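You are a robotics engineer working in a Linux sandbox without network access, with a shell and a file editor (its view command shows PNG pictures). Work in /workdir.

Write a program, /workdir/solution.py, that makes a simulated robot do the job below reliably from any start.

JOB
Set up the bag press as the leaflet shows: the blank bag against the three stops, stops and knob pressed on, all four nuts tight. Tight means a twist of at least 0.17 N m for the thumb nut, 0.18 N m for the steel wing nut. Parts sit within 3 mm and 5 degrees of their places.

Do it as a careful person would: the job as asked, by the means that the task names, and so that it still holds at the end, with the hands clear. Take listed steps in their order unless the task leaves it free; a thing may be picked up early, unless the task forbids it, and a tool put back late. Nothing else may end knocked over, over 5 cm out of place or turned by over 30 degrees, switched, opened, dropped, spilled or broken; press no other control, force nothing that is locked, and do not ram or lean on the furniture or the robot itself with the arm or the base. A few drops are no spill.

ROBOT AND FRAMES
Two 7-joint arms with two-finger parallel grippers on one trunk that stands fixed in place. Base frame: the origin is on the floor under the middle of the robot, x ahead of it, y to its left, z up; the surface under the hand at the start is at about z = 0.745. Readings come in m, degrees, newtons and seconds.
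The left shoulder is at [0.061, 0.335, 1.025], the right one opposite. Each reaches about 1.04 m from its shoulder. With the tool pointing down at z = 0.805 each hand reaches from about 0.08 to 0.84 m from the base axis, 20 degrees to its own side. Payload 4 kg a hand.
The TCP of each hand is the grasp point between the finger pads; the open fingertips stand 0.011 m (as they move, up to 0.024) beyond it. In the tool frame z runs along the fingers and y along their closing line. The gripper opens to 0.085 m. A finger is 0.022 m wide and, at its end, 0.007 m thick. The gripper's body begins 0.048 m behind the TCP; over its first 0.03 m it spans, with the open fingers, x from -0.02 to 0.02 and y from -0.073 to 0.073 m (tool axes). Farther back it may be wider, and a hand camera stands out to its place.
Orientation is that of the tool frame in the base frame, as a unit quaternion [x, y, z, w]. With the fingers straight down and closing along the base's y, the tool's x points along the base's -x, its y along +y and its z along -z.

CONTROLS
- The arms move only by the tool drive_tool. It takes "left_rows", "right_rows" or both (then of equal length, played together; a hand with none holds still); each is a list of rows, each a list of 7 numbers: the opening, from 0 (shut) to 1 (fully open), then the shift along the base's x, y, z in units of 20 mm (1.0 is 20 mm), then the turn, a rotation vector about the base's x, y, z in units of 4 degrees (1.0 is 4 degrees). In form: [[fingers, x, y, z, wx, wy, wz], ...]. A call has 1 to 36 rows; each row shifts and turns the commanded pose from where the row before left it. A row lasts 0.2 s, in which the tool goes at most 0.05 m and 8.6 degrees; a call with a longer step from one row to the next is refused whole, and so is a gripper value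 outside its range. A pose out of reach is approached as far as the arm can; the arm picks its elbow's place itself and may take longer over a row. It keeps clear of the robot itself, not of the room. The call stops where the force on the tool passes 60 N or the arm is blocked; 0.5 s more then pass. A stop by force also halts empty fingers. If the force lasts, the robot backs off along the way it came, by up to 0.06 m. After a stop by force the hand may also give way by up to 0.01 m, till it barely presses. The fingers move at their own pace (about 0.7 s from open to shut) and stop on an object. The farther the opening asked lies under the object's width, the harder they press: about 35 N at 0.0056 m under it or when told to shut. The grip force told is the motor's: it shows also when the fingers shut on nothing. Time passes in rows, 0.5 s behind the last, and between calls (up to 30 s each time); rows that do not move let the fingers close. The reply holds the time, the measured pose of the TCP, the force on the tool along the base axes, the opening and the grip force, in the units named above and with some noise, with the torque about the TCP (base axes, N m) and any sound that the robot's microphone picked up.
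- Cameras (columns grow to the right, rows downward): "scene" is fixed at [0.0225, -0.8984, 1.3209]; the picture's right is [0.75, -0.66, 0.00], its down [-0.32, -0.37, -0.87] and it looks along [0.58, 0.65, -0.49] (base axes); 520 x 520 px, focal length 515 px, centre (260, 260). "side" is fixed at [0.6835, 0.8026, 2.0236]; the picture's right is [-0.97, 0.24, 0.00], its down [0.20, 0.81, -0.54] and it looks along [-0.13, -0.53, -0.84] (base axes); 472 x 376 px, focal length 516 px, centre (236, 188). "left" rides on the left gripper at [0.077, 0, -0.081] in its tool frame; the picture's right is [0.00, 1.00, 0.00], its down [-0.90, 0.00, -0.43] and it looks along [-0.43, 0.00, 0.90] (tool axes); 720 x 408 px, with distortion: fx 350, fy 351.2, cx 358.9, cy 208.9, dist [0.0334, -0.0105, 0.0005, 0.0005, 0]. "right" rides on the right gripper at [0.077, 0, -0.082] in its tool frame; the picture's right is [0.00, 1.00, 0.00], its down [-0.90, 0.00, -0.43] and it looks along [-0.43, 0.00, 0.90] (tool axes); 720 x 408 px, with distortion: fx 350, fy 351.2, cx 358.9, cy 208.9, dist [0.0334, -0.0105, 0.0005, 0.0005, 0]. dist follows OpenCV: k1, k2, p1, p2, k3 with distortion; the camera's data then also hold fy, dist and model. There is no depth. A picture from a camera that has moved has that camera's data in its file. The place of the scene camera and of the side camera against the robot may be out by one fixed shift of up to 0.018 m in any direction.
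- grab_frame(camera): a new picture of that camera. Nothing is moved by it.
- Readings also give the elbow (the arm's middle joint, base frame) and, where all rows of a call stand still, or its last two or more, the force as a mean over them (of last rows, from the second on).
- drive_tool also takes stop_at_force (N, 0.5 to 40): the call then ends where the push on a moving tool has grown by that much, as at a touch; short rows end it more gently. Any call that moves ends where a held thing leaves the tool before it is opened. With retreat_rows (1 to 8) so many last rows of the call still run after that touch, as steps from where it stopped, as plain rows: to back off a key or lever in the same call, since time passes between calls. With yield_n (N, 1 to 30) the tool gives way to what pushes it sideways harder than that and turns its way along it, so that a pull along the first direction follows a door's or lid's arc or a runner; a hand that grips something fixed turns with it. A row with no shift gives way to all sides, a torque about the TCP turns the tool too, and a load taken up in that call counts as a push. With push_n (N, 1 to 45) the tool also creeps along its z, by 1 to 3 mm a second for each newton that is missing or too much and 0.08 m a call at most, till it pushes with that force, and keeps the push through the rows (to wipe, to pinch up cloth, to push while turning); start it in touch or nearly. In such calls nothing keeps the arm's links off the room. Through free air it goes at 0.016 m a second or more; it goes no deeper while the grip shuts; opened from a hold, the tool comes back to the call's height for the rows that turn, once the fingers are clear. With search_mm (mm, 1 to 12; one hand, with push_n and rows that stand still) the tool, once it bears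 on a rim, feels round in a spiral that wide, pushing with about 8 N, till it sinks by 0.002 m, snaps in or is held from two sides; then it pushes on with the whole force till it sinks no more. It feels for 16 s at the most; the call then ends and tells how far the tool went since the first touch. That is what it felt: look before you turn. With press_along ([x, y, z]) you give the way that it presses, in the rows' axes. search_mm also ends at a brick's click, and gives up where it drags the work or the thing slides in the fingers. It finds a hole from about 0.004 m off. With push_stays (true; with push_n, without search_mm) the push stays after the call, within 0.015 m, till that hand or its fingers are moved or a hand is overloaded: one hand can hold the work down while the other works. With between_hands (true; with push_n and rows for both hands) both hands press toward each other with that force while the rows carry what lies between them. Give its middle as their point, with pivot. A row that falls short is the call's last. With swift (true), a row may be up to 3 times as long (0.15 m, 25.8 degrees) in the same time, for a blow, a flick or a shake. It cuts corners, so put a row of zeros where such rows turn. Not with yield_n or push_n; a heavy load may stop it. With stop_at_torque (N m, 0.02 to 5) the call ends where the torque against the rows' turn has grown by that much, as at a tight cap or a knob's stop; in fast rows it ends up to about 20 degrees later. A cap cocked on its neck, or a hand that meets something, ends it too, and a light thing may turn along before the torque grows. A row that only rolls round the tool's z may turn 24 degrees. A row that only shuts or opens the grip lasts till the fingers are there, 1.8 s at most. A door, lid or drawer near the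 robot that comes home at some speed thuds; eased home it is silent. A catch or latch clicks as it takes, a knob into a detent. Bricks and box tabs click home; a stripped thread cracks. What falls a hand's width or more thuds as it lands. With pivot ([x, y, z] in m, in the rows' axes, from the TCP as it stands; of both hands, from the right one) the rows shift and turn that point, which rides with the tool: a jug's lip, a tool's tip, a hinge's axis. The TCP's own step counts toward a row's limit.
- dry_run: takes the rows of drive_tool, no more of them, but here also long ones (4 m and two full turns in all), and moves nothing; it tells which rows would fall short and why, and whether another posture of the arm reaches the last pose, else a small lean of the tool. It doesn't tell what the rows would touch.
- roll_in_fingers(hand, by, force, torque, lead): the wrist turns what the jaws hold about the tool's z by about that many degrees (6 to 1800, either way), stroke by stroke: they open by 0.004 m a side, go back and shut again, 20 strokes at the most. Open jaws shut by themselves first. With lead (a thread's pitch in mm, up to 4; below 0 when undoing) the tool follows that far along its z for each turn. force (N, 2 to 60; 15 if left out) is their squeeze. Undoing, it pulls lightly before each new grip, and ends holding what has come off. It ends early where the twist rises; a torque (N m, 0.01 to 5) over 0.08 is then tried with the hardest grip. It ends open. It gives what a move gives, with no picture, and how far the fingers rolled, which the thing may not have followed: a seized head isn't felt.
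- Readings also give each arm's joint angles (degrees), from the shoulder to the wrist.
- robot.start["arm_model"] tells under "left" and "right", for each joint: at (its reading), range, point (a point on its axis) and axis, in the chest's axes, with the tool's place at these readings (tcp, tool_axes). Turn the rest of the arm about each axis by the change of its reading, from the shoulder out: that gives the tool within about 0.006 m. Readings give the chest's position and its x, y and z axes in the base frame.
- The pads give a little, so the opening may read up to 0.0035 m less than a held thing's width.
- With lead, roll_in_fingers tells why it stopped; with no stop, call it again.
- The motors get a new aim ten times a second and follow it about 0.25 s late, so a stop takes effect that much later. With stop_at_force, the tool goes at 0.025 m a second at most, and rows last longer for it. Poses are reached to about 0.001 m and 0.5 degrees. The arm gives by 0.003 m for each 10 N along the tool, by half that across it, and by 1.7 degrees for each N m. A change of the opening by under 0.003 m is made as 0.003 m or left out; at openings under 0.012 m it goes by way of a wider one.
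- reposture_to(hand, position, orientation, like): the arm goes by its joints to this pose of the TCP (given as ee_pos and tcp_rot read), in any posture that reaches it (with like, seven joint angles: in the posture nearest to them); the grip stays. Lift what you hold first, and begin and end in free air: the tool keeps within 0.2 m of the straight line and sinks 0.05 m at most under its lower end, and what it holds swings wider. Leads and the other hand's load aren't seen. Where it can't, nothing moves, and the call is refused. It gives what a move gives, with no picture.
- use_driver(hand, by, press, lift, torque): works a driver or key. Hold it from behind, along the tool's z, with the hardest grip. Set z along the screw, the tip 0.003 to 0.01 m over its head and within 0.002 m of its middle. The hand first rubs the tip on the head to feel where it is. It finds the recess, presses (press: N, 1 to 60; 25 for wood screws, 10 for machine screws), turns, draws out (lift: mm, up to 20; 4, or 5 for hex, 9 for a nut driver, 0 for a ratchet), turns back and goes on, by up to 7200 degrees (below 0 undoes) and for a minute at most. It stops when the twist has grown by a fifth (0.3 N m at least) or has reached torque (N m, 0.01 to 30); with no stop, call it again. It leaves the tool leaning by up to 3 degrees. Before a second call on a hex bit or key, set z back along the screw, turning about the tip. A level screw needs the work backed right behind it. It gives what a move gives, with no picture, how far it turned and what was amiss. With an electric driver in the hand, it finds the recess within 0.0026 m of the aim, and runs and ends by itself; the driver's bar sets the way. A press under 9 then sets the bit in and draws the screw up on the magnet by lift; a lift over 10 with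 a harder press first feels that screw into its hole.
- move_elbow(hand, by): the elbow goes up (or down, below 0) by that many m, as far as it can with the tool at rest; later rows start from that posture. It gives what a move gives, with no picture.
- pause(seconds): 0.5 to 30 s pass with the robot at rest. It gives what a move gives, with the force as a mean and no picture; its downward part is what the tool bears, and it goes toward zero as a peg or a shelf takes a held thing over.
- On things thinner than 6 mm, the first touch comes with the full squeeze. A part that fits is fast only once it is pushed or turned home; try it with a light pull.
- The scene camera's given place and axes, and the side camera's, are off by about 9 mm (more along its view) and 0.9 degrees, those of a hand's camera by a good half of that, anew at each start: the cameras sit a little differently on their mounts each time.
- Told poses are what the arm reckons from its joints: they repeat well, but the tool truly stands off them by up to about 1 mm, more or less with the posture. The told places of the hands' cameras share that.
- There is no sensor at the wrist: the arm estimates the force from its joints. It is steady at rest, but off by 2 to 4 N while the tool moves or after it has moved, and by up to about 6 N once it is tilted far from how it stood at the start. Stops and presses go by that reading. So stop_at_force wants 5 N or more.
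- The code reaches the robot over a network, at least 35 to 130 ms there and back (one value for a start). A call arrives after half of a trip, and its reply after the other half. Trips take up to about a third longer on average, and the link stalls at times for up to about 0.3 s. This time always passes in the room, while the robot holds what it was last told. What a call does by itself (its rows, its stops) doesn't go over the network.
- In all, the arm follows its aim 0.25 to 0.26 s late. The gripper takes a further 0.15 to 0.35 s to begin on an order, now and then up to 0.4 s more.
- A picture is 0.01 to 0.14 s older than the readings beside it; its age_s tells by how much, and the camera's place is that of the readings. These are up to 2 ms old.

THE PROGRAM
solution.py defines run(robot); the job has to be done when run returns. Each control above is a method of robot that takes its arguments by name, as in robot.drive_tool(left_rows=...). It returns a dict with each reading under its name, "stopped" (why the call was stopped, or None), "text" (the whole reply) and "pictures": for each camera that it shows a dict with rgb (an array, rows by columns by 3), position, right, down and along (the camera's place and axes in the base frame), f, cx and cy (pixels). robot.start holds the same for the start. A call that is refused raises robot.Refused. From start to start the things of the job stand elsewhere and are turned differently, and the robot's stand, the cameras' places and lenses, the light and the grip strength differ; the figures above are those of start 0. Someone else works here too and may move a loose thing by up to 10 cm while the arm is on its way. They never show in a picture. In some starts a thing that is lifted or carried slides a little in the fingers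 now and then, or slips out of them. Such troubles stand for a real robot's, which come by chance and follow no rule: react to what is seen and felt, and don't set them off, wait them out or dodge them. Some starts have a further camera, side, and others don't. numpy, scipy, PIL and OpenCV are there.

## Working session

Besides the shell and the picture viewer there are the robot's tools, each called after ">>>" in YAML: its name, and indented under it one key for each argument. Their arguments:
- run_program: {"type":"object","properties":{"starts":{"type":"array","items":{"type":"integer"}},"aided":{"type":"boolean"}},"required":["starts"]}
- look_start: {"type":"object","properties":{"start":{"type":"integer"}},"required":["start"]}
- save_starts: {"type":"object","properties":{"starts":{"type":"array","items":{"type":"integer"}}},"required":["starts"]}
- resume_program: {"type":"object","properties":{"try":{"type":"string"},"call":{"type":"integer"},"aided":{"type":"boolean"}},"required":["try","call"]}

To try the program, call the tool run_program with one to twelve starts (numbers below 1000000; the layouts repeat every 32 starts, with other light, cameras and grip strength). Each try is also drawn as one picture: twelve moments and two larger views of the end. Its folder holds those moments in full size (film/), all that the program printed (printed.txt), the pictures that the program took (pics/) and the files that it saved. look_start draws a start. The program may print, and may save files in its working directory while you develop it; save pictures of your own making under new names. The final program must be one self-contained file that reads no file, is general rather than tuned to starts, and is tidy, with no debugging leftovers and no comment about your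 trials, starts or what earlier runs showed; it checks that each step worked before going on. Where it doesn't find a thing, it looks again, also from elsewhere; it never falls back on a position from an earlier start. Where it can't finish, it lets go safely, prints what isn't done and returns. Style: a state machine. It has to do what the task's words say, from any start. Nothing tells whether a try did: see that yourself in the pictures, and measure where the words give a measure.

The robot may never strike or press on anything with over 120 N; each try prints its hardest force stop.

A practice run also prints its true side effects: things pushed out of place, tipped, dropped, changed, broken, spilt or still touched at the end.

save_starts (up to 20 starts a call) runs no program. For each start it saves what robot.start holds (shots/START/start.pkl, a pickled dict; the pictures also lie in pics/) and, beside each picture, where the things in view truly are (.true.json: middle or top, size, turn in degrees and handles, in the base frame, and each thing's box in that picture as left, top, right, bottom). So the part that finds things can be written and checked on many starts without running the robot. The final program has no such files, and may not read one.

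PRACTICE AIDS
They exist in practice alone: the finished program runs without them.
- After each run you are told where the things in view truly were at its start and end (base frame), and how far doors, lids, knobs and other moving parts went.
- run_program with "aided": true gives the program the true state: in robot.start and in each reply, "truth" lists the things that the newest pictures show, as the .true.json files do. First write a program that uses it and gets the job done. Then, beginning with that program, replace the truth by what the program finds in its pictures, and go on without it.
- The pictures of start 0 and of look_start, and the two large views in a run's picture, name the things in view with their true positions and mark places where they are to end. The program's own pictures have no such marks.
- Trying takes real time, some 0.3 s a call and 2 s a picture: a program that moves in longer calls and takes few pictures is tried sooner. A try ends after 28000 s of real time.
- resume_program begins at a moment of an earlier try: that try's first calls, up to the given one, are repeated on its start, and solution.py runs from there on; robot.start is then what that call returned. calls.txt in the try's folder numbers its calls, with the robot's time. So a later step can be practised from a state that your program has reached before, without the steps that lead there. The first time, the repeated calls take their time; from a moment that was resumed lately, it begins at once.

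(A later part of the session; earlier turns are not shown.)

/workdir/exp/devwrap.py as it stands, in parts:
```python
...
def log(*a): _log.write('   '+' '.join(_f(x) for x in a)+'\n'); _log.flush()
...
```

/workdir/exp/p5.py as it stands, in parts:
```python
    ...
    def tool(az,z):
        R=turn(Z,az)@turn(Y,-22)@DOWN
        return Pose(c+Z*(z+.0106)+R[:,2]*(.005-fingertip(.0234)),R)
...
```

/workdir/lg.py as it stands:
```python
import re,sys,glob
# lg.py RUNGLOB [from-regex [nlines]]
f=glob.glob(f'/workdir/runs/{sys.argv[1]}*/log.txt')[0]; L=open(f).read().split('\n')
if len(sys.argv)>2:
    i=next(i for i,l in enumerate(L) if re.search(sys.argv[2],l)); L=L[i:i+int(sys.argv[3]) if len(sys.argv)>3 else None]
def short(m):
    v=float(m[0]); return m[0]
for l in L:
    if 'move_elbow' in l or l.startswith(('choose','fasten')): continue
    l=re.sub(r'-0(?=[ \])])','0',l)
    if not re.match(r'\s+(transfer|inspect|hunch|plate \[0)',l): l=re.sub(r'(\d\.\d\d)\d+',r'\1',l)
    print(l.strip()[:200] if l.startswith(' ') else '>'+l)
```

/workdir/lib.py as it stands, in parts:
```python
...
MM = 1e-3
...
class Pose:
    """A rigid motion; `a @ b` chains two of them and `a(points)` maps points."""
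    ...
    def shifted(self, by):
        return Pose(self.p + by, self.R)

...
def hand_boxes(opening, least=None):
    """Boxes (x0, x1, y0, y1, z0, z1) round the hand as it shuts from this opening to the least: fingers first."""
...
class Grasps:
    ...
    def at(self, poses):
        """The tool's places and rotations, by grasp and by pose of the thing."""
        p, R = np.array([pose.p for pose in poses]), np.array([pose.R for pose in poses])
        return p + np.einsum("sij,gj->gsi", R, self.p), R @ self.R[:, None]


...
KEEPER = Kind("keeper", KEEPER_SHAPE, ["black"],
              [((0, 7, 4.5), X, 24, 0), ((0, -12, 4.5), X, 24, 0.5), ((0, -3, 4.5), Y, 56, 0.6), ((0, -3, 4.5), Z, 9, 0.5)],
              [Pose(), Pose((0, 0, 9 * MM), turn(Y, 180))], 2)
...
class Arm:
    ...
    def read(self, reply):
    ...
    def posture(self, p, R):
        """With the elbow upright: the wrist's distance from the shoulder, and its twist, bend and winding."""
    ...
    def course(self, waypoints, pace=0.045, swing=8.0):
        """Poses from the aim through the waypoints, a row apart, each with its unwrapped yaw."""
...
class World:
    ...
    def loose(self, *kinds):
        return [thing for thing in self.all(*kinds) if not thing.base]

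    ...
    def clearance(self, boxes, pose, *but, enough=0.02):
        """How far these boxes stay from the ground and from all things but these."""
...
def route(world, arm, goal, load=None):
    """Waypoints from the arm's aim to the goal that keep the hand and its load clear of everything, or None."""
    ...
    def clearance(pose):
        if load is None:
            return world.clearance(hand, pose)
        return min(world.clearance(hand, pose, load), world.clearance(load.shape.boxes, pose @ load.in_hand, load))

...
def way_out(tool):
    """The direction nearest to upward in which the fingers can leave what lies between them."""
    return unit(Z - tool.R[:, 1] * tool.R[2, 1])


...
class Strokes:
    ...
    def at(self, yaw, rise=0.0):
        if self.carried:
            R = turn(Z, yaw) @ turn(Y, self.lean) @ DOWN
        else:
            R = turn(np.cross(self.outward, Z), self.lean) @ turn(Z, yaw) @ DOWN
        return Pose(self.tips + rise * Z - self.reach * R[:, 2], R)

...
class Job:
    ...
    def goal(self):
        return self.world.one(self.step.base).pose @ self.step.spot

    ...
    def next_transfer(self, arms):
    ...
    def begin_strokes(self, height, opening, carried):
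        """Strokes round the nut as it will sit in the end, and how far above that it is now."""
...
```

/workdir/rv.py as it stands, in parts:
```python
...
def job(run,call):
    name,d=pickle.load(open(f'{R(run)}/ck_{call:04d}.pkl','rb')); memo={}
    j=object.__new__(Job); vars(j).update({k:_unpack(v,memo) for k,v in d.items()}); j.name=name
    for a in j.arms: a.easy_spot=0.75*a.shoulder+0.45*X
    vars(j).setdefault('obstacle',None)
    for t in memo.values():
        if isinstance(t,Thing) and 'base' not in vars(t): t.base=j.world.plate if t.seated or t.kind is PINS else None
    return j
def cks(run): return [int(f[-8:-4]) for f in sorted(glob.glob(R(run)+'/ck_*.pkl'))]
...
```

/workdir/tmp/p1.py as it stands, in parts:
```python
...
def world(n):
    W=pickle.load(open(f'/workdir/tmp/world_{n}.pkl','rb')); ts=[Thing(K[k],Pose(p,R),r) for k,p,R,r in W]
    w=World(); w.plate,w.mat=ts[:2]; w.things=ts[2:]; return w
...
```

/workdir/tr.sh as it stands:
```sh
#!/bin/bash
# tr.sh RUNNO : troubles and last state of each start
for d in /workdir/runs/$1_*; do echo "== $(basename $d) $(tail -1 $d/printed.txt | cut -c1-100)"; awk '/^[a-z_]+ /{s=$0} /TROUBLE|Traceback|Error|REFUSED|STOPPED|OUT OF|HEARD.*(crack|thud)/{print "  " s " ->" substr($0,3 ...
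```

```bash
cd /workdir; cat py; (timeout 560 ./py tmp/d1.py 035_start230 1 stop rest hinge_block keeper > tmp/o1.txt 2>&1 &) ; timeout 560 ./py tmp/d1.py 035_start230 1 thumb_nut jaw wing_nut knob squeegee hinge_bar > tmp/o2.txt 2>&1; sleep 5; cat tmp/o1.txt tmp/o2.txt
```

```text
#!/bin/bash
rm -f /workdir/tmp/a.png
PYTHONPATH=$PYTHONPATH:/workdir:/workdir/src OMP_NUM_THREADS=1 OPENBLAS_NUM_THREADS=1 exec python3 "$@"
stop 0 [0. 0. 1.] [ 13. -62.   0.] rF0(0,0) 1s
stop 0 [0. 0. 1.] [-33. -27.   0.] rF0(0,0) 1s
stop 1 [1. 0. 0.] [ 50. -96.   0.] rS7(40,50) rF0(0,0) 6s
stop 1 [1. 0. 0.] [-93. -52.   0.] rS7(40,50) rF0(0,0) 7s
stop 2 [-0.  0. -1.] [-34. -54.   0.] rS8(45,45) lS10(35,55) lF0(0,0) 7s
stop 2 [-0.  0. -1.] [ 54. -23.   0.] rS8(45,45) lS10(35,55) lF0(0,0) 7s
rest 0 [0. 0. 1.] [-35. -77.   0.] rF0(0,0) 0s
rest 0 [0. 0. 1.] [ 65. -67.   0.] rF0(0,0) 0s
rest 1 [1. 0. 0.] [ 44. -52.   0.] rS5(50,40) rF0(0,0) 1s
rest 1 [1. 0. 0.] [303.  -4. -18.] rS1(10,10) rF8(65,25) 1s
rest 2 [0. 1. 0.] [ 30. -51.   0.] rS6(30,60) rF0(0,0) 1s
rest 2 [0. 1. 0.] [ 26. -94.   0.] lS7(30,60) lF0(0,0) 1s
rest 3 [-1.  0.  0.] [124. -23.   0.] rS6(40,50) rF0(0,0) 1s
rest 3 [-1.  0.  0.] [170. -56. -18.] rS6(40,50) rF0(0,0) 1s
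rest 4 [-0.   -0.75 -0.67] [  8. -98.   0.] rS3(33,15) lS9(45,45) lS7(30,60) lF0(0,0) 2s
rest 4 [-0.   -0.75 -0.67] [-52. -76.   0.] rS2(28,20) lS9(45,45) lS7(30,60) lF0(0,0) 2s
rest 5 [-0.  0. -1.] [166. -38. -18.] rS0(0,0) lS9(45,45) lS7(30,60) lF0(0,0) 1s
rest 5 [-0.  0. -1.] [  15. -101.    0.] rS0(0,0) lS9(45,45) lS7(30,60) lF0(0,0) 1s
hinge block 0 [0. 0. 1.] [ 35. 115.   0.] rF2(10,10) 1s
hinge block 0 [0. 0. 1.] [-93.  97.   0.] lF1(0,0) 0s
hinge block 1 [1. 0. 0.] [298. 210. -18.] rS2(0,0) rS8(30,60) rF1(10,10) 1s
hinge block 1 [1. 0. 0.] [-99. 117.   0.] lS1(0,0) lS6(45,45) lF0(0,0) 1s
hinge block 2 [0. 1. 0.] [10. 97.  0.] rS8(30,60) rF1(10,10) 1s
hinge block 2 [0. 1. 0.] [189. 170. -18.] rS0(10,10) lS8(40,50) lF0(0,0) 1s
hinge block 3 [-0. -1.  0.] [285. 216. -18.] rR2(15,15) rS8(45,45) lF11(60,30) 2s
hinge block 3 [-0. -1.  0.] [280. 206. -18.] rR4(0,0) rS6(45,45) rF8(65,25) 2s
hinge block 4 [-1.  0.  0.] [ 20. 108.   0.] rS6(45,45) rF1(10,10) 1s
hinge block 4 [-1.  0.  0.] [301. 198. -18.] rS1(0,0) lS9(40,50) lF0(0,0) 1s
hinge block 5 [-0.  0. -1.] [295. 231. -18.] rS7(30,60) rS6(45,45) rF1(10,10) 1s
hinge block 5 [-0.  0. -1.] [293. 257. -18.] rR3(20,20) rS6(35,55) rF8(65,25) 2s
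keeper 0 [0. 0. 1.] [368. 203. -18.] rF4(10,10) 1s
keeper 0 [0. 0. 1.] [296. 234. -18.] rR4(20,20) rF3(10,10) 1s
keeper 1 [1. 0. 0.] [227. 138. -18.] rS3(20,20) rF11(60,30) 4s
keeper 1 [1. 0. 0.] [351. 243. -18.] rS1(10,10) rF11(60,30) 2s
keeper 2 [0. 1. 0.] [331. 191. -18.] rS1(0,0) lS11(70,20) lF1(0,0) 3s
keeper 2 [0. 1. 0.] [65. 68. -0.] rS1(0,0) lS11(70,20) lF1(0,0) 3s
keeper 3 [-0. -1.  0.] [396. 199. -18.] rS1(5,5) rF10(65,25) 11s
keeper 3 [-0. -1.  0.] [167. 158. -18.] rS1(0,0) rF10(65,25) 11s
squeegee 0 [0. 0. 1.] [240.  31. -18.] rF0(0,0) 1s
squeegee 0 [0. 0. 1.] [202.   6. -18.] rF0(0,0) 0s
squeegee 1 [0. 1. 0.] [275.  54. -18.] lS8(35,55) rF10(71,20) 1s
squeegee 1 [0. 1. 0.] [225.  32. -18.] lS8(35,55) rF10(71,20) 1s
squeegee 2 [ 1.    0.   -0.03] [210.  13. -18.] rF9(61,30) 1s
squeegee 2 [ 1.    0.   -0.03] [285.  57. -18.] rF9(71,20) 0s
squeegee 3 [-0.  0. -1.] [230.  17. -18.] rS6(45,44) rF8(71,20) 1s
squeegee 3 [-0.  0. -1.] [271.  63. -18.] rS7(35,54) rF8(71,20) 1s
hinge bar 0 [0. 0. 1.] [-262.   55.  -18.] lF0(5,5) 2s
hinge bar 0 [0. 0. 1.] [-223.  147.  -18.] lR3(0,0) lF0(5,5) 4s
hinge bar 1 [0. 1. 0.] [-317.   73.  -18.] lR5(0,0) lR2(0,0) lR2(0,0) lR2(0,0) lR2(0,0) lR2(0,0) lR2(0,0) LOOP 6s
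hinge bar 1 [0. 1. 0.] [-264.   62.  -18.] lR2(0,0) lR2(0,0) lR2(0,0) lR2(0,0) lR2(0,0) lR2(0,0) lR2(0,0) LOOP 6s
hinge bar 2 [-0. -1.  0.] [-279.   95.  -18.] lR2(0,0) lR2(0,0) lR2(0,0) lR2(0,0) lR2(0,0) lR2(0,0) lR2(0,0) LOOP 5s
hinge bar 2 [-0. -1.  0.] [-286.   59.  -18.] lR3(0,0) lR2(0,0) lR2(0,0) lR2(0,0) lR2(0,0) lR2(0,0) lR2(0,0) LOOP 5s
hinge bar 3 [ 0.    0.78 -0.63] [-13.  76.   0.] rR2(0,0) rR2(0,0) rR2(0,0) rR2(0,0) rR2(0,0) rR2(0,0) rR2(0,0) LOOP 5s
hinge bar 3 [ 0.    0.78 -0.63] [-3. 67.  0.] rR2(0,0) rR2(0,0) rR2(0,0) rR2(0,0) rR2(0,0) rR2(0,0) rR2(0,0) LOOP 5s
thumb nut 0 [0. 0. 1.] [124. -36.  -0.] lF1(0,0) 2s
thumb nut 0 [0. 0. 1.] [105. -38.  -0.] lF1(0,0) 2s
thumb nut 1 [0.67 0.   0.74] [-56.  62.   0.] lF5(26,20) 1s
thumb nut 1 [0.67 0.   0.74] [106. -49.  -0.] rF2(32,10) 0s
thumb nut 2 [1. 0. 0.] [-5. 62.  0.] rS3(20,28) rF2(27,15) 5s
thumb nut 2 [1. 0. 0.] [180. -37. -18.] rS2(25,23) lF4(32,10) 2s
thumb nut 3 [-0.  0. -1.] [-33.  41.   0.] rS8(30,60) rF10(55,35) 2s
thumb nut 3 [-0.  0. -1.] [214. -34. -18.] rS9(30,60) rS2(25,23) lF4(32,10) 2s
jaw 0 [0.   0.23 0.97] [272. -27. -18.] rF3(13,0) 1s
jaw 0 [0.   0.23 0.97] [335.  -7. -18.] rF3(13,0) 0s
jaw 1 [1. 0. 0.] [350.  42. -18.] rS1(0,0) rS1(0,0) rS6(45,45) rF12(65,25) 3s
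jaw 1 [1. 0. 0.] [280. -19. -18.] rS1(0,0) rS1(0,0) lS8(45,45) lF10(65,25) 5s
jaw 2 [0. 1. 0.] [24. 18.  3.] lS5(35,42) lF1(13,0) 4s
jaw 2 [0. 1. 0.] [319. -28. -18.] rS4(45,32) lF3(13,0) 2s
jaw 3 [-0. -1.  0.] [56. 52.  3.] lS2(5,5) lF10(65,25) 9s
jaw 3 [-0. -1.  0.] [327.  13. -18.] rS0(0,0) rF10(65,25) 2s
jaw 4 [-1.  0.  0.] [56. 33.  3.] rS1(0,0) rS7(40,50) lF12(65,25) 7s
jaw 4 [-1.  0.  0.] [346. -16. -18.] rS1(0,0) rS6(45,45) lF12(65,25) 3s
jaw 5 [-0.  0. -1.] [214.  -1. -18.] rR2(0,0) rR2(0,0) rR2(0,0) rR2(0,0) rR2(0,0) rR2(0,0) rR2(0,0) LOOP 2s
jaw 5 [-0.  0. -1.] [336.  22. -18.] rR2(0,0) rR2(0,0) rR2(0,0) rR2(0,0) rR2(0,0) rR2(0,0) rR2(0,0) LOOP 2s
wing nut 0 [0. 0. 1.] [ 371. -101.  -18.] rF1(0,0) 0s
wing nut 0 [0. 0. 1.] [262.   9. -18.] rF1(5,5) 0s
wing nut 1 [0.77 0.   0.63] [125.  34.   0.] rR4(0,0) rF6(21,30) 10s
wing nut 1 [0.77 0.   0.63] [294. -87. -18.] rF4(36,15) 0s
wing nut 2 [0.75 0.2  0.63] [229.   2. -18.] rS7(37,34) lF5(41,10) 2s
wing nut 2 [0.75 0.2  0.63] [298. -61. -18.] rF4(36,15) 1s
wing nut 3 [-0.75  0.2   0.63] [206.  10. -18.] rF7(27,25) 1s
wing nut 3 [-0.75  0.2   0.63] [250. -46. -18.] rF5(36,15) 1s
wing nut 4 [0.26 0.97 0.  ] [277. -88. -18.] rS6(6,60) rF1(0,0) 1s
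wing nut 4 [0.26 0.97 0.  ] [267. -22. -18.] rS7(14,52) rF1(5,5) 2s
wing nut 5 [ 0.26 -0.97  0.  ] [267. -75. -18.] rS6(10,64) rF1(5,5) 1s
wing nut 5 [ 0.26 -0.97  0.  ] [310. -32. -18.] rS8(20,62) rF1(5,5) 1s
wing nut 6 [0. 1. 0.] [52. 40.  3.] rR2(0,0) lS5(32,50) lF2(10,10) 11s
wing nut 6 [0. 1. 0.] [280. -61. -18.] rS3(26,56) rF1(5,5) 1s
wing nut 7 [ 0.    0.89 -0.46] [327.  36. -18.] rR2(0,0) rS4(3,25) rS2(32,50) rF1(5,5) 2s
wing nut 7 [ 0.    0.89 -0.46] [209. -63. -18.] rS4(3,25) lS5(26,56) lF1(0,0) 1s
wing nut 8 [ 0.88  0.   -0.48] [310. -60. -18.] rS4(33,34) lF5(41,10) 3s
wing nut 8 [ 0.88  0.   -0.48] [182. -44. -18.] rS5(33,34) lF5(41,10) 2s
wing nut 9 [-0.  0. -1.] [313. -16. -18.] rS5(45,17) lS6(33,34) rF5(41,10) 3s
wing nut 9 [-0.  0. -1.] [ 309. -120.  -18.] rS3(25,37) lS6(33,34) rF5(41,10) 2s
knob 0 [0. 0. 1.] [ 193. -123.  -18.] rF0(0,0) 0s
knob 0 [0. 0. 1.] [ 333. -136.  -18.] rF0(0,0) 0s
knob 1 [0.94 0.   0.33] [ 186. -149.  -18.] lS4(26,45) lF0(0,0) 1s
knob 1 [0.94 0.   0.33] [ 383. -158.  -18.] rF6(46,25) 0s
knob 2 [1. 0. 0.] [ 229. -132.  -18.] lS6(25,65) lF0(0,0) 1s
knob 2 [1. 0. 0.] [198. -77. -18.] lS6(25,65) lF0(0,0) 1s
knob 3 [-0.  0. -1.] [ 366. -145.  -18.] rS8(35,55) lS8(40,50) lF1(10,10) 1s
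knob 3 [-0.  0. -1.] [ -6. -36.   3.] rS8(35,55) lS8(40,50) lF1(10,10) 3s
```

```bash
cd /workdir; cat > tmp/sl.py <<'E'
import glob,re,collections
tot=collections.Counter(); sl=collections.Counter(); ns=0; n=0
for f in sorted(glob.glob('/workdir/runs/*/log.txt')):
    L=open(f).read().split('\n')
    if any('resumed' in l for l in L[:2]): continue
    seq=[]
    for i,l in enumerate(L):
        m=re.match(r'grasp (.*?) #',l)
        if m: seq.append([m[1],0,0])
        if seq and l.startswith('carry'): seq[-1][2]=1
        if seq and ('left the tool' in l): seq[-1][1]=1; seq[-1][2]=1
    seq=[s for s in seq if s[2]]
    if len(seq)>=8: n+=1; ns+=any(s[1] for s in seq)
    if any(s[1] for s in seq):
        print(f.split('/')[-2],len(seq),[(i,s[0]) for i,s in enumerate(seq) if s[1]])
        for s in seq: tot[s[0]]+=1; sl[s[0]]+=s[1]
print(n,ns,{k:(sl[k],tot[k]) for k in tot})
E
python3 tmp/sl.py
```

```text
027_start101 3 [(0, 'stop')]
027_start113 15 [(8, 'stop')]
029_start128 27 [(12, 'wing nut')]
029_start129 21 [(8, 'wing nut')]
029_start133 10 [(3, 'hinge block'), (9, 'jaw')]
030_start129 13 [(10, 'wing nut')]
030_start130 11 [(5, 'hinge bar'), (9, 'jaw'), (10, 'jaw')]
030_start133 16 [(2, 'hinge block'), (10, 'wing nut'), (11, 'wing nut'), (13, 'wing nut')]
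030_start142 16 [(15, 'wing nut')]
030_start151 13 [(3, 'hinge block')]
032_start163 24 [(7, 'hinge bar'), (12, 'thumb nut'), (17, 'screen'), (21, 'wing nut'), (22, 'wing nut'), (23, 'wing nut')]
035_start231 25 [(17, 'jaw')]
035_start233 25 [(20, 'wing nut')]
035_start237 22 [(17, 'wing nut'), (19, 'wing nut')]
035_start240 31 [(0, 'stop'), (9, 'hinge block'), (11, 'hinge bar'), (28, 'wing nut')]
035_start242 28 [(14, 'jaw'), (18, 'jaw')]
30 15 {'stop': (3, 38), 'rest': (0, 31), 'hinge block': (4, 40), 'hinge bar': (3, 21), 'screen': (1, 22), 'jaw': (6, 44), 'wing nut': (14, 57), 'knob': (0, 6), 'squeegee': (0, 6), 'keeper': (0, 15), 'thumb nut': (1, 14), 'bag': (0, 6)}
```

```bash
cd /workdir; ./tr.sh 035 | grep -v "get tight\|jaw.*not go down" | cut -c1-230; python3 lg.py 035_start237 'plan wing nut' 45 | cut -c1-170
```

```text
== 035_start230 left 0 t 1725 real 2269 calls 869
  last: finish  #868 t1721 v106 right
== 035_start231 left 0 t 2685 real 3511 calls 1326
  inspect rest #113 t258 v16 right -> TROUBLE it is not where it was seen
  grasp jaw #1047 t2114 v90 right -> STOPPED stopped in row 4 (right hand): the held thing left the tool
  grasp jaw #1047 t2114 v90 right -> TROUBLE it slipped out of the fingers
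  last: finish  #1325 t2680 v121 right
== 035_start232 left 6 t 1722 real 2768 calls 759
  grasp keeper #247 t449 v44 right -> TROUBLE the arm found no way
  grasp keeper #280 t505 v50 right -> TROUBLE the arm found no way
  check screen #536 t1021 v73 left -> TROUBLE it does not sit at its place
  last: give_up jaw #755 t1715 v108 right
== 035_start233 left 0 t 1863 real 2838 calls 897
  inspect stop #37 t76 v1 right -> TROUBLE it is not where it was seen
  seat keeper #253 t510 v46 right -> TROUBLE it does not go down
  check screen #552 t1133 v77 left -> TROUBLE it does not sit at its place
  grasp wing nut #740 t1527 v103 right -> STOPPED stopped in row 4 (right hand): the held thing left the tool
  grasp wing nut #740 t1527 v103 right -> TROUBLE it slipped out of the fingers
  grasp wing nut #750 t1544 v105 right -> STOPPED stopped in row 1 (right hand): the force on the tool passed its limit at 60 N (the readings are from after the stop)
  last: finish  #896 t1859 v122 right
== 035_start237 left 0 t 2133 real 2906 calls 1079
  seat hinge bar #213 t389 v40 left -> TROUBLE it does not go down
  screw_thumb_nut thumb nut #312 t604 v60 right -> TROUBLE the arm found no way
  screw_wing_nut wing nut #830 t1630 v93 right -> STOPPED stopped in row 1 (right hand): the held thing left the tool
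  screw_wing_nut wing nut #830 t1630 v93 right -> STOPPED stopped in row 1 (right hand): the held thing left the tool
  inspect wing nut #906 t1803 v94 right -> TROUBLE it is not where it was seen
  screw_wing_nut wing nut #955 t1894 v102 right -> STOPPED stopped in row 1 (right hand): the held thing left the tool
  screw_wing_nut wing nut #955 t1894 v102 right -> STOPPED stopped in row 1 (right hand): the held thing left the tool
  last: finish  #1078 t2128 v113 right
== 035_start240 left 0 t 2673 real 3495 calls 1216
  carry stop #52 t133 v3 left -> STOPPED stopped in row 11 (left hand): the held thing left the tool
  carry stop #52 t133 v3 left -> TROUBLE it slipped out of the fingers
  inspect stop #102 t211 v13 right -> TROUBLE it is not where it was seen
  seat hinge block #255 t482 v44 right -> STOPPED stopped in row 2 (right hand): the held thing left the tool
  seat hinge block #255 t482 v44 right -> TROUBLE it slipped out of the fingers
  carry hinge bar #293 t547 v54 left -> STOPPED stopped in row 6 (left hand): the held thing left the tool
  carry hinge bar #293 t547 v54 left -> TROUBLE it slipped out of the fingers
  grasp hinge bar #302 t566 v58 left -> TROUBLE the fingers did not shut on it
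  grasp hinge bar #318 t594 v61 left -> TROUBLE the fingers did not shut on it
  seat hinge bar #337 t640 v67 left -> TROUBLE it does not go down
  inspect keeper #430 t821 v83 left -> REFUSED reposture_to it found no way there; nothing moved
  screw_thumb_nut thumb nut #568 t1166 v97 right -> TROUBLE the arm found no way
  screw_wing_nut wing nut #1098 t2431 v137 right -> STOPPED stopped in row 1 (right hand): the held thing left the tool
  last: finish  #1215 t2669 v148 right
== 035_start242 left 5 t 2005 real 2457 calls 1030
  check stop #141 t286 v10 right -> TROUBLE it does not sit at its place
  grasp hinge block #390 t725 v29 right -> TROUBLE it has been moved
  inspect hinge block #415 t763 v35 right -> TROUBLE it is not where it was seen
  carry jaw #794 t1660 v79 right -> STOPPED stopped in row 7 (right hand): the held thing left the tool
  carry jaw #794 t1660 v79 right -> TROUBLE it slipped out of the fingers
  inspect jaw #816 t1691 v84 right -> TROUBLE it is not where it was seen
  carry jaw #872 t1785 v93 left -> STOPPED stopped in row 14 (left hand): the held thing left the tool
  carry jaw #872 t1785 v93 left -> TROUBLE it slipped out of the fingers
  inspect jaw #877 t1792 v93 left -> TROUBLE it is not where it was seen
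  last: give_up jaw #1029 t2001 v112 right
>plan wing nut #816 t1607 v90 right
transfer right final 0.626 w 15.0 pick [0.469 -0.419 0.784] -90.1 [0 0 0] put [0.653 -0.024 0.833] -0.478 [0 0 0]
>grasp wing nut #816 t1607 v90 right
pregrasp [-0.06 0.11 0] [0 0 -0.02] (89.6 124.1) 0.70
gripped 0.01 0.01 [0.33 0.24 -0.28]
>carry wing nut #822 t1615 v91 right
held ([-0.95 -0.01 -0.00] [0 -0.00 0]) ([-0.10 -0.04 -1.12] [0 -0.25 -0.00]) (0.61 0.64)
base [-0.76 0.93 0] 0.90
>seat wing nut #824 t1619 v93 right
seat [0.38 0.09 12.6] [-0.11 -0.11 0.02] [0.5 -0.3 -1] stopped in row 8 (right hand): the force on the to
seat [-1.91 -2.9 6.0] [0.22 -0.57 0.02] [0.5 0 -1.3] stopped in row 2 (right hand): it sank and bears a
>screw_wing_nut wing nut #830 t1630 v93 right
strokes right 0 187.6 -132.4 6.0
stroke 6.0 179.5 -117.4 [0.12 -0.03 0.08] [1.1 -0.1 -0.1] [0.06 0.02 0.05]
twist 0.01
stroke 5.3 97.6 -117.4 [0.22 0.16 0.51] [0.4 -0.3 -1.8] [0 -0.07 0.08]
twist 0.03
stroke 4.8 97.6 -117.4 [0.12 -0.43 0.01] [1.2 -0.8 -3.3] [0 0.13 0.01]
twist 0.02
stroke 4.3 97.6 -117.4 [0.22 0.06 0.21] [1 1.8 -2.0] [-0.18 0.02 0.02]
twist 0.02
stroke 3.8 97.6 -117.4 [0.22 0.16 0.61] [2.2 -0.8 -0.6] [0.27 0.11 0.01]
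twist 0
stroke 3.3 97.6 -117.4 [0.22 -0.23 0.51] [0.2 -1.4 -3.6] [0.18 -0.03 0]
twist -0.06
stroke 2.8 97.6 -117.4 [0.42 -1.03 0.21] [-1.1 0 -2.0] [0.09 -0.11 -0.04]
twist 0
stroke 2.3 97.6 -117.4 [0.52 -0.23 -0.08] [0.6 -0.6 -0.6] [0.04 0.08 0.07]
twist 0.03
stroke 1.76 97.6 -117.4 [0.52 -0.23 -0.18] [-0.7 0.9 -1.6] [0.04 -0.19 0.07]
twist 0.01
stroke 1.26 97.6 -117.4 [0.32 0.06 -0.28] [1.9 -1.7 -1.3] [0.21 0.14 0.06]
twist 0.04
stroke 0.76 97.6 -117.4 [0.42 -0.33 0.01] [-0.2 -0.4 -1.5] [0.09 -0.03 0]
twist -0.01
stroke 0.26 97.6 -48.1 [0 0 0] [0.3 0.2 -1.1] [0.02 -0.11 0.39] stopped in row 19 (right hand): the torque grew by the amoun
STOPPED stopped in row 1 (right hand): the held thing left the tool
on 0.08 0.02
STOPPED stopped in row 1 (right hand): the held thing left the tool
on -0.04 0.02
on 0.06 0.02
on 0.23 0.02
on 0.62 0.02
```

```bash
cd /workdir; python3 lg.py 035_start233 'plan wing nut #740' 32 | cut -c1-200; python3 lg.py 035_start240 'plan hinge bar' 75 | cut -c1-200
```

```text
>plan wing nut #740 t1527 v103 right
transfer right STAGE 5.9 w 38.1 pick [0.444 -0.491 0.777] 54.3 [-8.1 5.8 0] put [0.451 -0.423 0.774] 84.3 [63.7 -6.4 0]
>grasp wing nut #740 t1527 v103 right
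pregrasp [0.40 1.21 0] [0 0 -0.00] (110.3 161.3) 0.67
gripped 0.03 0.03 [1.20 -0.37 0.82]
STOPPED stopped in row 4 (right hand): the held thing left the tool
TROUBLE it slipped out of the fingers
>recover wing nut #746 t1540 v104 right
>inspect wing nut #746 t1540 v104 right
inspect wing nut ([8.6 3.9 9.0] [0.447 -0.499 0.761] 159.5 90.0 0.893)
>plan wing nut #750 t1544 v105 right
transfer right STAGE 5.7 w 38.1 pick [0.452 -0.486 0.777] 69.5 [-9.4 3.5 0] put [0.454 -0.423 0.774] 99.5 [63.1 10.5 0]
>grasp wing nut #750 t1544 v105 right
pregrasp [0.04 0.79 0] [0 0 -0.11] (99.6 161.3) 0.60
STOPPED stopped in row 1 (right hand): the force on the tool passed its limit at 60 N (the readings are from after the stop)
gripped 0.03 0.03 [0.16 0.24 1.21]
>carry wing nut #756 t1558 v106 right
MISS [1.49 0.65 2.9] [-0.08 -0.09 -0.15] [-0.4 -2.1 -1.5] stops so far: 1, the hardest at 60 N
held ([-0.91 -0.01 0] [0 -0.00 0]) ([-2.1 -0.01 1.34] [0 -0.45 -0.00]) (0.47 0.51)
>set_down wing nut #759 t1564 v107 right
set down [-0.44 -0.03 0.76] None
>inspect wing nut #763 t1569 v107 right
inspect wing nut ([-0.23 -4.9 -2.4] [0.451 -0.414 0.754] 22.3 0 1.128)
>plan wing nut #767 t1577 v108 right
transfer right final 0.626 w 15.0 pick [0.451 -0.414 0.784] 22.3 [0 0 0] put [0.651 -0.084 0.833] -0.007 [0 0 0]
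>grasp wing nut #767 t1577 v108 right
pregrasp [0.73 0.62 0] [0 0 -0.40] (91.6 124.1) 0.72
gripped 0.01 0.01 [-0.10 -0.12 -0.19]
>carry wing nut #773 t1587 v109 right
>plan hinge bar #287 t533 v53 left
transfer left final 8.8 w 16.0 pick [0.742 0.34 0.787] 93.6 [-24.5 -16.5 0] put [0.75 0.03 0.806] 90.0 [-25.0 0.007 0]
>grasp hinge bar #287 t533 v53 left
pregrasp [0.06 -0.75 0.00] [0 0 -0.17] (290.7 381.0) 0.75
gripped 0.01 0.01 [2.1 -3.0 4.3]
>carry hinge bar #293 t547 v54 left
STOPPED stopped in row 6 (left hand): the held thing left the tool
go failed True stopped in row 6 (left hand): the held thing left the tool [-0.04 -0.21 0.05]
TROUBLE it slipped out of the fingers
>recover hinge bar #294 t549 v54 left
>inspect hinge bar #294 t549 v54 left
in place [0.24 2.0 -0.06] [0.14 -0.12 1.31] 0.07 0.51
inspect hinge bar ([20.8 38.5 -2.8] [0.737 0.252 0.754] -87.8 0.866 0.797)
>inspect hinge bar #298 t552 v56 left
in place [0.69 0.6 0.03] [0.97 -0.07 1.66] 0.12 0.37
inspect hinge bar ([-1.784 10.4 9.3] [0.735 0.26 0.763] -88.6 4.9 1.182)
>plan hinge bar #302 t566 v58 left
transfer left final 6.5 w 16.0 pick [0.739 0.268 0.791] 95.0 [-23.8 -16.7 0] put [0.75 0.026 0.801] 90.0 [-20.0 0.005 0]
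>grasp hinge bar #302 t566 v58 left
pregrasp [0.65 -0.98 0.00] [0 0 -0.03] (275.4 371.7) 0.73
MISS [0.51 0.33 4.4] [0.01 -0.15 0.01] [-3.8 -0.3 5.3]
gripped 0.01 0.01 [1.75 -1.98 5.2]
TROUBLE the fingers did not shut on it
>recover hinge bar #307 t582 v59 left
MISS [-0.3 -0.6 -6.0] [0.10 -0.04 0.94] [-2.5 -2.4 -0.8]
>track_plate hinge bar #309 t585 v59 left
MISS [-0.30 -0.81 -5.6] [0.26 -0.23 1.07] [-2.7 1.9 0.7]
go failed True None [0 0.00 0.00]
plate [-1.69 0.14 0] 0.32 (1.03)
>inspect hinge bar #314 t590 v59 left
in place [-2.7 0.69 -1.16] [-0.03 -0.04 -0.63] 0.11 0.39
inspect hinge bar ([1.423 -0.19 -0.318] [0.737 0.26 0.763] -88.3 5.1 1.123)
>plan hinge bar #318 t594 v61 left
transfer left final 6.9 w 16.0 pick [0.739 0.269 0.794] 95.3 [-23.9 -16.7 0] put [0.748 0.028 0.804] 90.3 [-20.0 -0.106 0]
>grasp hinge bar #318 t594 v61 left
pregrasp [0.25 -0.98 0.00] [0 0 -0.05] (283.1 374.1) 0.75
gripped 0.01 0.01 [0.71 -1.19 3.5]
TROUBLE the fingers did not shut on it
>recover hinge bar #323 t610 v62 left
MISS [0.3 -0.5 -4.6] [0.03 -0.12 0.95] [-0.8 3.0 -1.6]
>inspect hinge bar #325 t613 v62 left
MISS [-0.34 -1.15 -4.3] [0.01 -0.10 0.60] [-1.5 1.9 0.3]
in place [-1.38 0.65 -0.69] [0.27 -0.32 0.29] 0.09 0.38
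inspect hinge bar ([-0.552 0.184 1.024] [0.736 0.26 0.764] -88.2 4.8 1.165)
>plan hinge bar #329 t617 v64 left
transfer left final 6.6 w 16.0 pick [0.739 0.269 0.795] 95.4 [-23.6 -16.9 0] put [0.748 0.028 0.804] 90.3 [-20.0 -0.106 0]
>grasp hinge bar #329 t617 v64 left
pregrasp [0.28 -0.68 -0.00] [-0.00 -0.00 0.01] (275.1 373.6) 0.73
gripped 0.01 0.01 [0.72 -0.15 3.2]
>carry hinge bar #335 t636 v65 left
held ([-0.22 -0.00 0] [0 -0.00 0.00]) ([6.5 0.00 -3.0] [0.00 -2.8 0.01]) (0.26 0.39)
base [0.02 -0.00 0] 0.57
>seat hinge bar #337 t640 v67 left
seat [-0.43 -0.15 11.8] [-0.20 0.02 -0.15] [-1.6 0.3 -1.7] stopped in row 10 (left hand): the force on the to
seat [-5.6 7.0 5.3] [0.28 -0.54 -2.9] [-2.2 2.0 -0.4] stopped in row 2 (left hand): it sank and bears ag
TROUBLE it does not go down
>recover hinge bar #341 t653 v67 left
>set_down hinge bar #342 t656 v67 left
set down [0.04 -0.37 0.59] None
>inspect hinge bar #347 t670 v67 left
in place [0.75 0.27 -0.89] [-0.21 -0.19 0.00] 0.08 0.54
inspect hinge bar ([1.79 3.0 -0.901] [0.667 0.013 0.772] 59.8 0.635 1.101)
>plan hinge bar #351 t674 v69 left
transfer left final 3.4 w 16.0 pick [0.657 0.011 0.804] 60.0 [16.9 -10.5 0] put [0.748 0.028 0.804] -89.7 [-20.0 -0.106 0]
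>grasp hinge bar #351 t674 v69 left
pregrasp [0.83 -0.09 -0.00] [0 0.00 0.11] (179.2 248.0) 0.71
gripped 0.01 0.01 [-0.06 0.72 0.28]
>carry hinge bar #357 t695 v70 left
```

```bash
cd /workdir; python3 lg.py 035_start237 'plan hinge bar' 16 | cut -c1-200; python3 lg.py 035_start237 'screw_thumb_nut' 14 | cut -c1-250;  python3 lg.py 035_start240 'screw_thumb_nut thumb nut #568' 12 | cut -c1-250; python3 lg.py 035_start232 'plan keeper #247' 12 | cut -c1-250;  python3 lg.py 035_start232 'plan keeper #280' 12 | cut -c1-250; python3 lg.py 035_start240 'inspect keeper #430' 12 | cut -c1-250; grep -c "go failed" runs/035_*/log.txt
```

```text
>plan hinge bar #205 t372 v37 left
transfer left final 5.8 w 16.0 pick [0.643 0.234 0.791] -88.3 [-10.0 -16.1 0] put [0.651 -0.074 0.81] -89.9 [-10.0 -0.011 0]
>grasp hinge bar #205 t372 v37 left
pregrasp [0.01 0.25 0.00] [0.00 0.00 -0.15] (319.6 407.2) 0.77
gripped 0.01 0.01 [0.45 0.61 1.71]
>carry hinge bar #211 t385 v38 left
held ([-1.34 -0.01 0] [0 0.00 -0.00]) ([-1.36 0.01 -4.1] [-0.00 1.41 0.01]) (0.34 0.52)
base [-0.93 -3.5 0] 0.87
>seat hinge bar #213 t389 v40 left
seat [0.08 0.87 8.3] [0.06 -0.06 0.09] [-1.5 -0.7 -2.6] stopped in row 13 (left hand): the force on the to
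seat [0.78 0.67 3.6] [-0.18 0.98 0.01] [-2.0 0.8 -0.5] stopped in row 2 (left hand): it sank and bears ag
seat [-1.71 1.87 3.5] [-0.58 -0.24 -0.05] [-0.9 0.4 -2.4] stopped in row 2 (left hand): it sank and bears ag
TEXT (the left tool went since the first touch: [0.00, 0.00, -0.00])
seat [0.68 4.9 2.3] [-0.99 1.61 -2.4] [-14.4 5.4 8.0]
seat [-0.21 5.9 2.1] [-1.64 0.34 -2.1] [-1.2 -2.2 -2.2] stopped in row 2 (left hand): it sank and bears ag
TROUBLE it does not go down
>screw_thumb_nut thumb nut #312 t604 v60 right
strokes right 0 131.6 -8.4 5.9
go failed False None [-0.00 0 -0.00]
reposture_to None
go failed False None [0.24 0.37 -0.24]
reposture_to None
go failed False None [0.24 0.37 -0.24]
reposture_to None
TROUBLE the arm found no way
>recover thumb nut #318 t615 v60 right
>inspect thumb nut #318 t615 v60 right
in place [0.35 -2.9 6.4] [-0.3 0.28 0.62] 0.80 0.46
>screw_thumb_nut thumb nut #568 t1166 v97 right
strokes right -10 78.6 -41.4 5.5
go failed False None [0.00 -0.00 -0.00]
reposture_to None
go failed False None [0.34 0.23 -0.24]
reposture_to None
go failed False None [0.34 0.23 -0.24]
reposture_to None
TROUBLE the arm found no way
>recover thumb nut #574 t1176 v97 right
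>inspect thumb nut #574 t1176 v97 right
>plan keeper #247 t449 v44 right
transfer right final 3.5 w 24.0 pick [0.747 -0.335 0.782] -67.2 [4.6 1.937 0] put [0.605 0.089 0.821] 179.8 [-0.018 -5.0 0]
>grasp keeper #247 t449 v44 right
go failed False None [0.05 0.00 -0.03]
reposture_to None
go failed False None [0.32 0 -0.29]
reposture_to None
go failed False None [0.32 0 -0.29]
reposture_to None
TROUBLE the arm found no way
>recover keeper #253 t462 v44 right
>plan keeper #280 t505 v50 right
transfer right final 11.8 w 24.0 pick [0.746 -0.336 0.782] -67.1 [4.6 1.944 0] put [0.602 -0.148 0.821] 179.8 [-0.018 -5.0 0]
>grasp keeper #280 t505 v50 right
go failed False None [0.07 0.01 -0.05]
reposture_to None
go failed False None [0.32 0 -0.29]
reposture_to None
go failed False None [0.32 0 -0.29]
reposture_to None
TROUBLE the arm found no way
>recover keeper #286 t517 v50 right
>inspect keeper #430 t821 v83 left
MISS [-48.7 -21.6 22.0] [0.18 2.7 3.0] [1.8 -1.7 1.2]
go failed True None [0.04 0.02 -0.02]
MISS [-48.2 -20.9 21.3] [0.18 2.7 3.0] [0.8 -3.0 1.1]
go failed True None [0.04 0.02 -0.02]
REFUSED reposture_to it found no way there; nothing moved
>recover keeper #436 t835 v83 right
>inspect keeper #436 t835 v83 right
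MISS [-87.0 -0.11 60.2] [1.72 3.9 0.81] [3.1 -1.4 1.2]
runs/035_start230/log.txt:3
runs/035_start231/log.txt:2
runs/035_start232/log.txt:16
runs/035_start233/log.txt:2
runs/035_start237/log.txt:7
runs/035_start240/log.txt:14
runs/035_start242/log.txt:4
```

```bash
cd /workdir; cat > tmp/d2.py <<'E'
from q4 import *
def why(world,arm,goal,load=None):
    hand = hand_boxes(max(arm.opening, arm.asked_opening), min(arm.opening, arm.asked_opening))
    cl=lambda pose: world.clearance(hand,pose)
    print('open',arm.opening,arm.asked_opening,'ends',cl(arm.aim),cl(goal),'span',arm.posture(goal.p,goal.R), 'yaw',arm.yaw)
    for way in ([goal],[Pose(np.r_[arm.aim.p[:2],max(z,arm.aim.p[2])],arm.aim.R) for z in (0.91,)]+[Pose(np.r_[goal.p[:2],max(0.91,goal.p[2])],goal.R),goal]):
        st=arm.course(way,0.015,6); poses=[p for p,_ in st]
        print(' spans',np.round(arm.posture(np.array([p.p for p in poses]),np.array([p.R for p in poses]))[0],3))
        print(' clear',np.round([cl(p)*1000 for p in poses],1)); print(' yaw',[round(y) for _,y in st])
    print(route(world,arm,goal) is not None)
for run,c in (('035_start237',312),('035_start240',568)):
    j=job(run,c); s,rise=j.begin_strokes(6.5*MM,0.034,True); arm=j.arm; arm.asked_opening=0.034
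    why(j.world,arm,s.at(s.first,rise+0.03))
j=job('035_start232',cks('035_start232')[0])
print(cks('035_start232'))
E
./py tmp/d2.py
```

```text
open 0.0336 0.034 ends 0.02 0.010692362526491521 span (array(0.73), np.float64(2.8442804105952133e-16), np.float64(95.13065413380737), np.float64(100.00000000000001)) yaw 30.064773854849086
 spans [0.71 0.71 0.71 0.71 0.71 0.71 0.72 0.72 0.72 0.72 0.72 0.72 0.72 0.72 0.73 0.73 0.73 0.73]
 clear [20.  20.  20.  20.  20.  20.  20.  20.  20.  20.  20.  20.  20.  20.  13.2 11.7 11.2 10.7]
 yaw [36, 41, 47, 53, 58, 64, 70, 75, 81, 86, 92, 98, 103, 109, 115, 120, 126, 132]
 spans [0.71 0.71 0.71 0.72 0.72 0.72 0.72 0.72 0.72 0.72 0.73 0.73 0.73 0.73 0.73 0.73 0.73 0.74 0.74 0.74 0.74 0.74 0.73 0.73]
 clear [20.  20.  20.  20.  20.  20.  20.  20.  20.  20.  20.  20.  20.  20.  20.  20.  20.  20.  20.  20.  20.  20.  20.  10.7]
 yaw [30, 30, 30, 36, 41, 47, 53, 58, 64, 70, 75, 81, 86, 92, 98, 103, 109, 115, 120, 126, 132, 132, 132, 132]
False
open 0.0332 0.034 ends 0.02 0.02 span (array(0.73), np.float64(8.9826436092889), np.float64(91.32852721083515), np.float64(63.45749361704992)) yaw 14.991715279459717
 spans [0.71 0.71 0.71 0.71 0.72 0.72 0.72 0.72 0.72 0.73 0.73 0.73 0.73]
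 clear [20. 20. 20. 20. 20. 20. 20. 20. 20. 20. 20. 20. 20.]
 yaw [20, 25, 30, 35, 39, 44, 49, 54, 59, 64, 69, 74, 79]
 spans [0.71 0.71 0.72 0.72 0.72 0.72 0.72 0.73 0.73 0.73 0.73 0.73 0.73 0.74 0.74 0.74 0.74 0.73 0.73]
 clear [20. 20. 20. 20. 20. 20. 20. 20. 20. 20. 20. 20. 20. 20. 20. 20. 20. 20. 20.]
 yaw [15, 15, 15, 20, 25, 30, 35, 39, 44, 49, 54, 59, 64, 69, 74, 79, 79, 79, 79]
False
[37, 41, 51, 53, 58, 61, 65, 75, 77, 83, 86, 90, 100, 102, 108, 111, 115, 125, 127, 132, 136, 146, 148, 153, 157, 167, 169, 175, 179, 189, 197, 207, 209, 214, 218, 229, 231, 238, 242, 253, 263, 267, 272, 276, 286, 296, 301, 308, 313, 323, 325, 331, 416, 421, 431, 433, 439, 479, 484, 495, 500, 508, 512, 526, 528, 536, 540, 544, 548, 552, 563, 565, 579, 589, 591, 604, 608, 618, 620, 633, 643, 645, 658, 668, 670, 683, 687, 697, 699, 712, 722, 724, 736, 746, 748]
```

```bash
cd /workdir; cat >> tmp/d2.py <<'E'
print('-----')
j=job('035_start232',242); j.thing=min(j.world.loose(KEEPER),key=lambda t:np.linalg.norm(t.place-(.747,-.335,.76))); arm=j.arms[1]
t=j.next_transfer({arm:0}); lt(t); tool=t.start@t.take; arm.asked_opening=t.first_opening; arm.opening=.085
why(j.world,arm,tool.shifted(0.035*way_out(tool)))
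E
./py tmp/d2.py | sed -n '/-----/,$p'
```

```text
-----
right final 2.9 w 24.0 pick [ 745.92 -335.98  782.01] -67.21612721668346 [ 5.09  0.07 -0.  ] put [604.7   89.34 821.34] 179.79525866397782 [-0.02 -5.    0.  ] tilt 180.0
open 0.085 0.034 ends 0.02 0.010417034647182133 span (array(0.69), np.float64(5.239920001472638), np.float64(76.00440292466659), np.float64(-63.51425011762526)) yaw 1.4210854715202004e-14
 spans [0.49 0.49 0.49 0.49 0.5  0.5  0.5  0.51 0.51 0.51 0.52 0.52 0.53 0.53 0.54 0.54 0.55 0.55 0.56 0.57 0.57 0.58 0.59 0.6  0.61 0.62 0.62 0.63 0.64 0.65 0.66 0.67 0.68 0.69]
 clear [20.  20.  20.  20.  20.  20.  20.  20.  20.  20.  20.  20.  20.  20.  20.  20.  20.  20.  20.  20.  20.  20.  20.  20.  20.  20.  19.8 12.8  5.9 -0.1  0.7 11.7 14.4 10.4]
 yaw [-2, -4, -6, -8, -10, -12, -14, -16, -18, -20, -22, -24, -26, -28, -30, -32, -34, -36, -38, -40, -42, -43, -45, -47, -49, -51, -53, -55, -57, -59, -61, -63, -65, -67]
 spans [0.49 0.49 0.5  0.5  0.5  0.51 0.51 0.52 0.52 0.52 0.53 0.54 0.54 0.55 0.55 0.56 0.57 0.57 0.58 0.59 0.6  0.61 0.62 0.62 0.63 0.64 0.65 0.66 0.67 0.68 0.69 0.7  0.71 0.71 0.7  0.7  0.7  0.7  0.69
 0.69]
 clear [20.  20.  20.  20.  20.  20.  20.  20.  20.  20.  20.  20.  20.  20.  20.  20.  20.  20.  20.  20.  20.  20.  20.  20.  20.  20.  20.  20.  20.  20.  19.  14.7 10.5 10.5 10.5 10.5 10.5 10.4 10.4
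 10.4]
 yaw [0, -2, -4, -6, -8, -11, -13, -15, -17, -19, -21, -23, -25, -27, -29, -32, -34, -36, -38, -40, -42, -44, -46, -48, -50, -53, -55, -57, -59, -61, -63, -65, -67, -67, -67, -67, -67, -67, -67, -67]
False
```

```bash
cd /workdir; grep -h -B2 -A3 "go failed True None" runs/035_*/log.txt | grep -v "^--" | cut -c1-330 | head -120
```

```text
   strokes left 0 128.0 -12.0 5.6
   MISS [-0.897 -0.231 -7.1] [-0.407 -0.311 -0.164] [-0.1 0 0.2] 
   go failed True None [0.001 0 0.007]
   stroke 5.6 [-1.097 -0.131 -0.341] [-2.0 -0.8 2.0] [-0.05 0.22 0.1]
      twist 0.21
   stroke 5.2 [-2.2 0.469 -0.752] [-5.5 -0.6 0.6] [0.16 0.3 0.1]
press stop #55 t153 v5 right
   MISS [-1.058 -1.721 -6.0] [-0.344 0.573 0.115] [-2.5 -2.1 0.9] 
   go failed True None [0.001 0.002 0.006]
   HEARD heard: snap
   pressed [-0.058 0.279 0.271] [-4.5 -3.5 2.8] True
check stop #59 t160 v5 right
check hinge block #247 t524 v42 right
   MISS [-4.2 11.0 -6.4] [0.573 0.688 0.917] [-2.1 -1.9 -0.4] 
   go failed True None [0.004 -0.011 0.006]
   in place [-0.935 0.341 -0.831] [-0.039 -0.198 0.314] 0.771 0.981
choose hinge bar #252 t527 v43 right
inspect hinge bar #252 t527 v43 right
check keeper #308 t572 v54 right
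   MISS [-0.293 -0.88 -6.7] [0.06 0.455 0.053] [-1.4 1.8 3.4] 
   go failed True None [0 0.001 0.007]
   in place [-1.343 -1.257 -0.569] [-1.171 0.558 2.8] 0.682 0.228
choose thumb nut #313 t576 v55 right
inspect thumb nut #313 t576 v55 right
set_down jaw #573 t1128 v80 right
   MISS [-1.735 1.708 -5.9] [-0.216 -0.144 -0.255] [-1.9 0.6 3.4] 
   go failed True None [0.002 -0.002 0.006]
   move_elbow 0.02
   set down [0.065 0.108 0.226] None
choose jaw #579 t1139 v80 right
set_down jaw #599 t1217 v84 right
   MISS [-0.334 -6.9 -5.6] [-0.224 -0.623 -0.371] [-0.8 0.4 3.3] 
   go failed True None [0 0.007 0.006]
   set down [0.466 -0.028 0.072] None
choose jaw #604 t1226 v84 right
track_plate jaw #604 t1226 v84 right
set_down jaw #628 t1304 v88 right
   MISS [0.312 -5.1 -6.2] [0.099 -0.461 -0.36] [1 2.0 4.3] 
   go failed True None [-0 0.005 0.006]
   set down [0.712 0.194 0.217] None
choose jaw #633 t1313 v88 right
inspect jaw #633 t1313 v88 right
set_down jaw #653 t1395 v92 right
   MISS [4.2 0.878 -4.5] [0.805 0.152 0.1] [0.2 0.3 3.3] 
   go failed True None [-0.004 -0.001 0.004]
   set down [0.11 -0.022 -0.069] None
choose jaw #658 t1405 v92 right
inspect jaw #658 t1405 v92 right
set_down jaw #678 t1496 v96 right
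   MISS [1.708 -5.1 -6.0] [0.059 -0.714 -0.166] [-2.1 2.4 3.5] 
   go failed True None [-0.002 0.005 0.006]
   set down [-0.192 0.021 0.178] None
choose jaw #683 t1505 v96 right
track_plate jaw #683 t1505 v96 right
set_down jaw #707 t1576 v100 right
   MISS [3.8 -7.8 -6.8] [0.174 -0.846 -0.632] [-1.1 3.2 5.5] 
   go failed True None [-0.004 0.008 0.007]
   set down [0.068 0.044 -0.239] None
choose jaw #712 t1585 v100 right
inspect jaw #712 t1585 v100 right
check hinge block #188 t373 v31 right
   MISS [-8.1 7.5 -7.7] [0.084 0.939 0.352] [0.1 0.1 0.2] 
   go failed True None [0.008 -0.008 0.008]
   in place [-0.8 0.146 -0.375] [0.005 -0.47 -1.975] 0.766 0.98
choose hinge block #193 t377 v32 right
inspect hinge block #193 t377 v32 right
   strokes right 0 191.5 -128.5 4.8
   MISS [5.6 -2.7 -4.6] [0.457 0.574 -0.464] [-0.1 -1.2 0.1] 
   go failed True None [-0.006 0.003 0.005]
   move_elbow 0.022
   stroke 4.8 180.2 -113.5 [-0.037 0.343 0.876] [-3.3 -1.6 0.3] [-0.02 -0.33 0.23] 
      twist 0.06
check hinge block #236 t451 v39 left
   MISS [-3.4 0.063 -7.2] [-0.362 0.596 0.198] [0.3 1.8 -0.2] 
   go failed True None [0.003 -0 0.007]
   in place [-2.8 0.739 -0.996] [0.211 -0.313 -0.678] 0.766 0.981
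choose hinge block #241 t455 v40 left
inspect hinge block #241 t455 v40 left
track_plate hinge bar #309 t585 v59 left
   MISS [-0.309 -0.816 -5.6] [0.264 -0.231 1.078] [-2.7 1.9 0.7] 
   go failed True None [0 0.001 0.006]
   plate [-1.696 0.141 0] 0.32 (1.038)
choose hinge bar #314 t590 v59 left
inspect hinge bar #314 t590 v59 left
inspect keeper #430 t821 v83 left
   MISS [-48.7 -21.6 22.0] [0.181 2.7 3.0] [1.8 -1.7 1.2] 
   go failed True None [0.049 0.022 -0.022]
   move_elbow 0.184
   MISS [-48.2 -20.9 21.3] [0.181 2.7 3.0] [0.8 -3.0 1.1] 
   go failed True None [0.048 0.021 -0.021]
   move_elbow 0.175
   REFUSED reposture_to it found no way there; nothing moved
recover keeper #436 t835 v83 right
inspect keeper #436 t835 v83 right
   MISS [-87.0 -0.117 60.2] [1.727 3.9 0.817] [3.1 -1.4 1.2] 
   go failed True None [0.087 0 -0.06]
   move_elbow 0.217
   MISS [-85.2 0.883 57.6] [1.847 4.0 0.941] [1.1 -1.7 0.1] 
   go failed True None [0.085 -0.001 -0.058]
   move_elbow 0.2
   reposture_to None
   inspect keeper ([-0.256 -0.265 0.148] [0.866 -0.358 0.754] 146.6 0 1.203)
check keeper #460 t906 v87 right
   MISS [-3.1 7.4 -6.1] [0.381 0.252 0.681] [1.6 -0.2 0.8] 
   go failed True None [0.003 -0.007 0.006]
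   in place [-1.863 -1.702 0.326] [-1.053 -0.331 0.517] 0.739 0.371
choose thumb nut #465 t911 v88 right
inspect thumb nut #465 t911 v88 right
check keeper #491 t918 v50 right
   MISS [-3.1 -0.415 -8.7] [-0.238 0.244 0.094] [0.4 -1 0.7] 
   go failed True None [0.003 0 0.009]
   in place [-0.475 -0.507 0.129] [-2.7 -0.098 0.691] 0.728 0.337
choose keeper #496 t922 v51 right
inspect keeper #496 t922 v51 right
check screen #778 t1636 v76 left
   MISS [-2.9 3.2 -6.8] [0.094 0.482 0.238] [0.5 -0.8 0.8] 
   go failed True None [0.003 -0.003 0.007]
   in place [-2.1 -1.942 -0.846] [-0.042 0.273 -0.157] 0.734 0.552
choose jaw #783 t1640 v77 left
inspect jaw #783 t1640 v77 left
```

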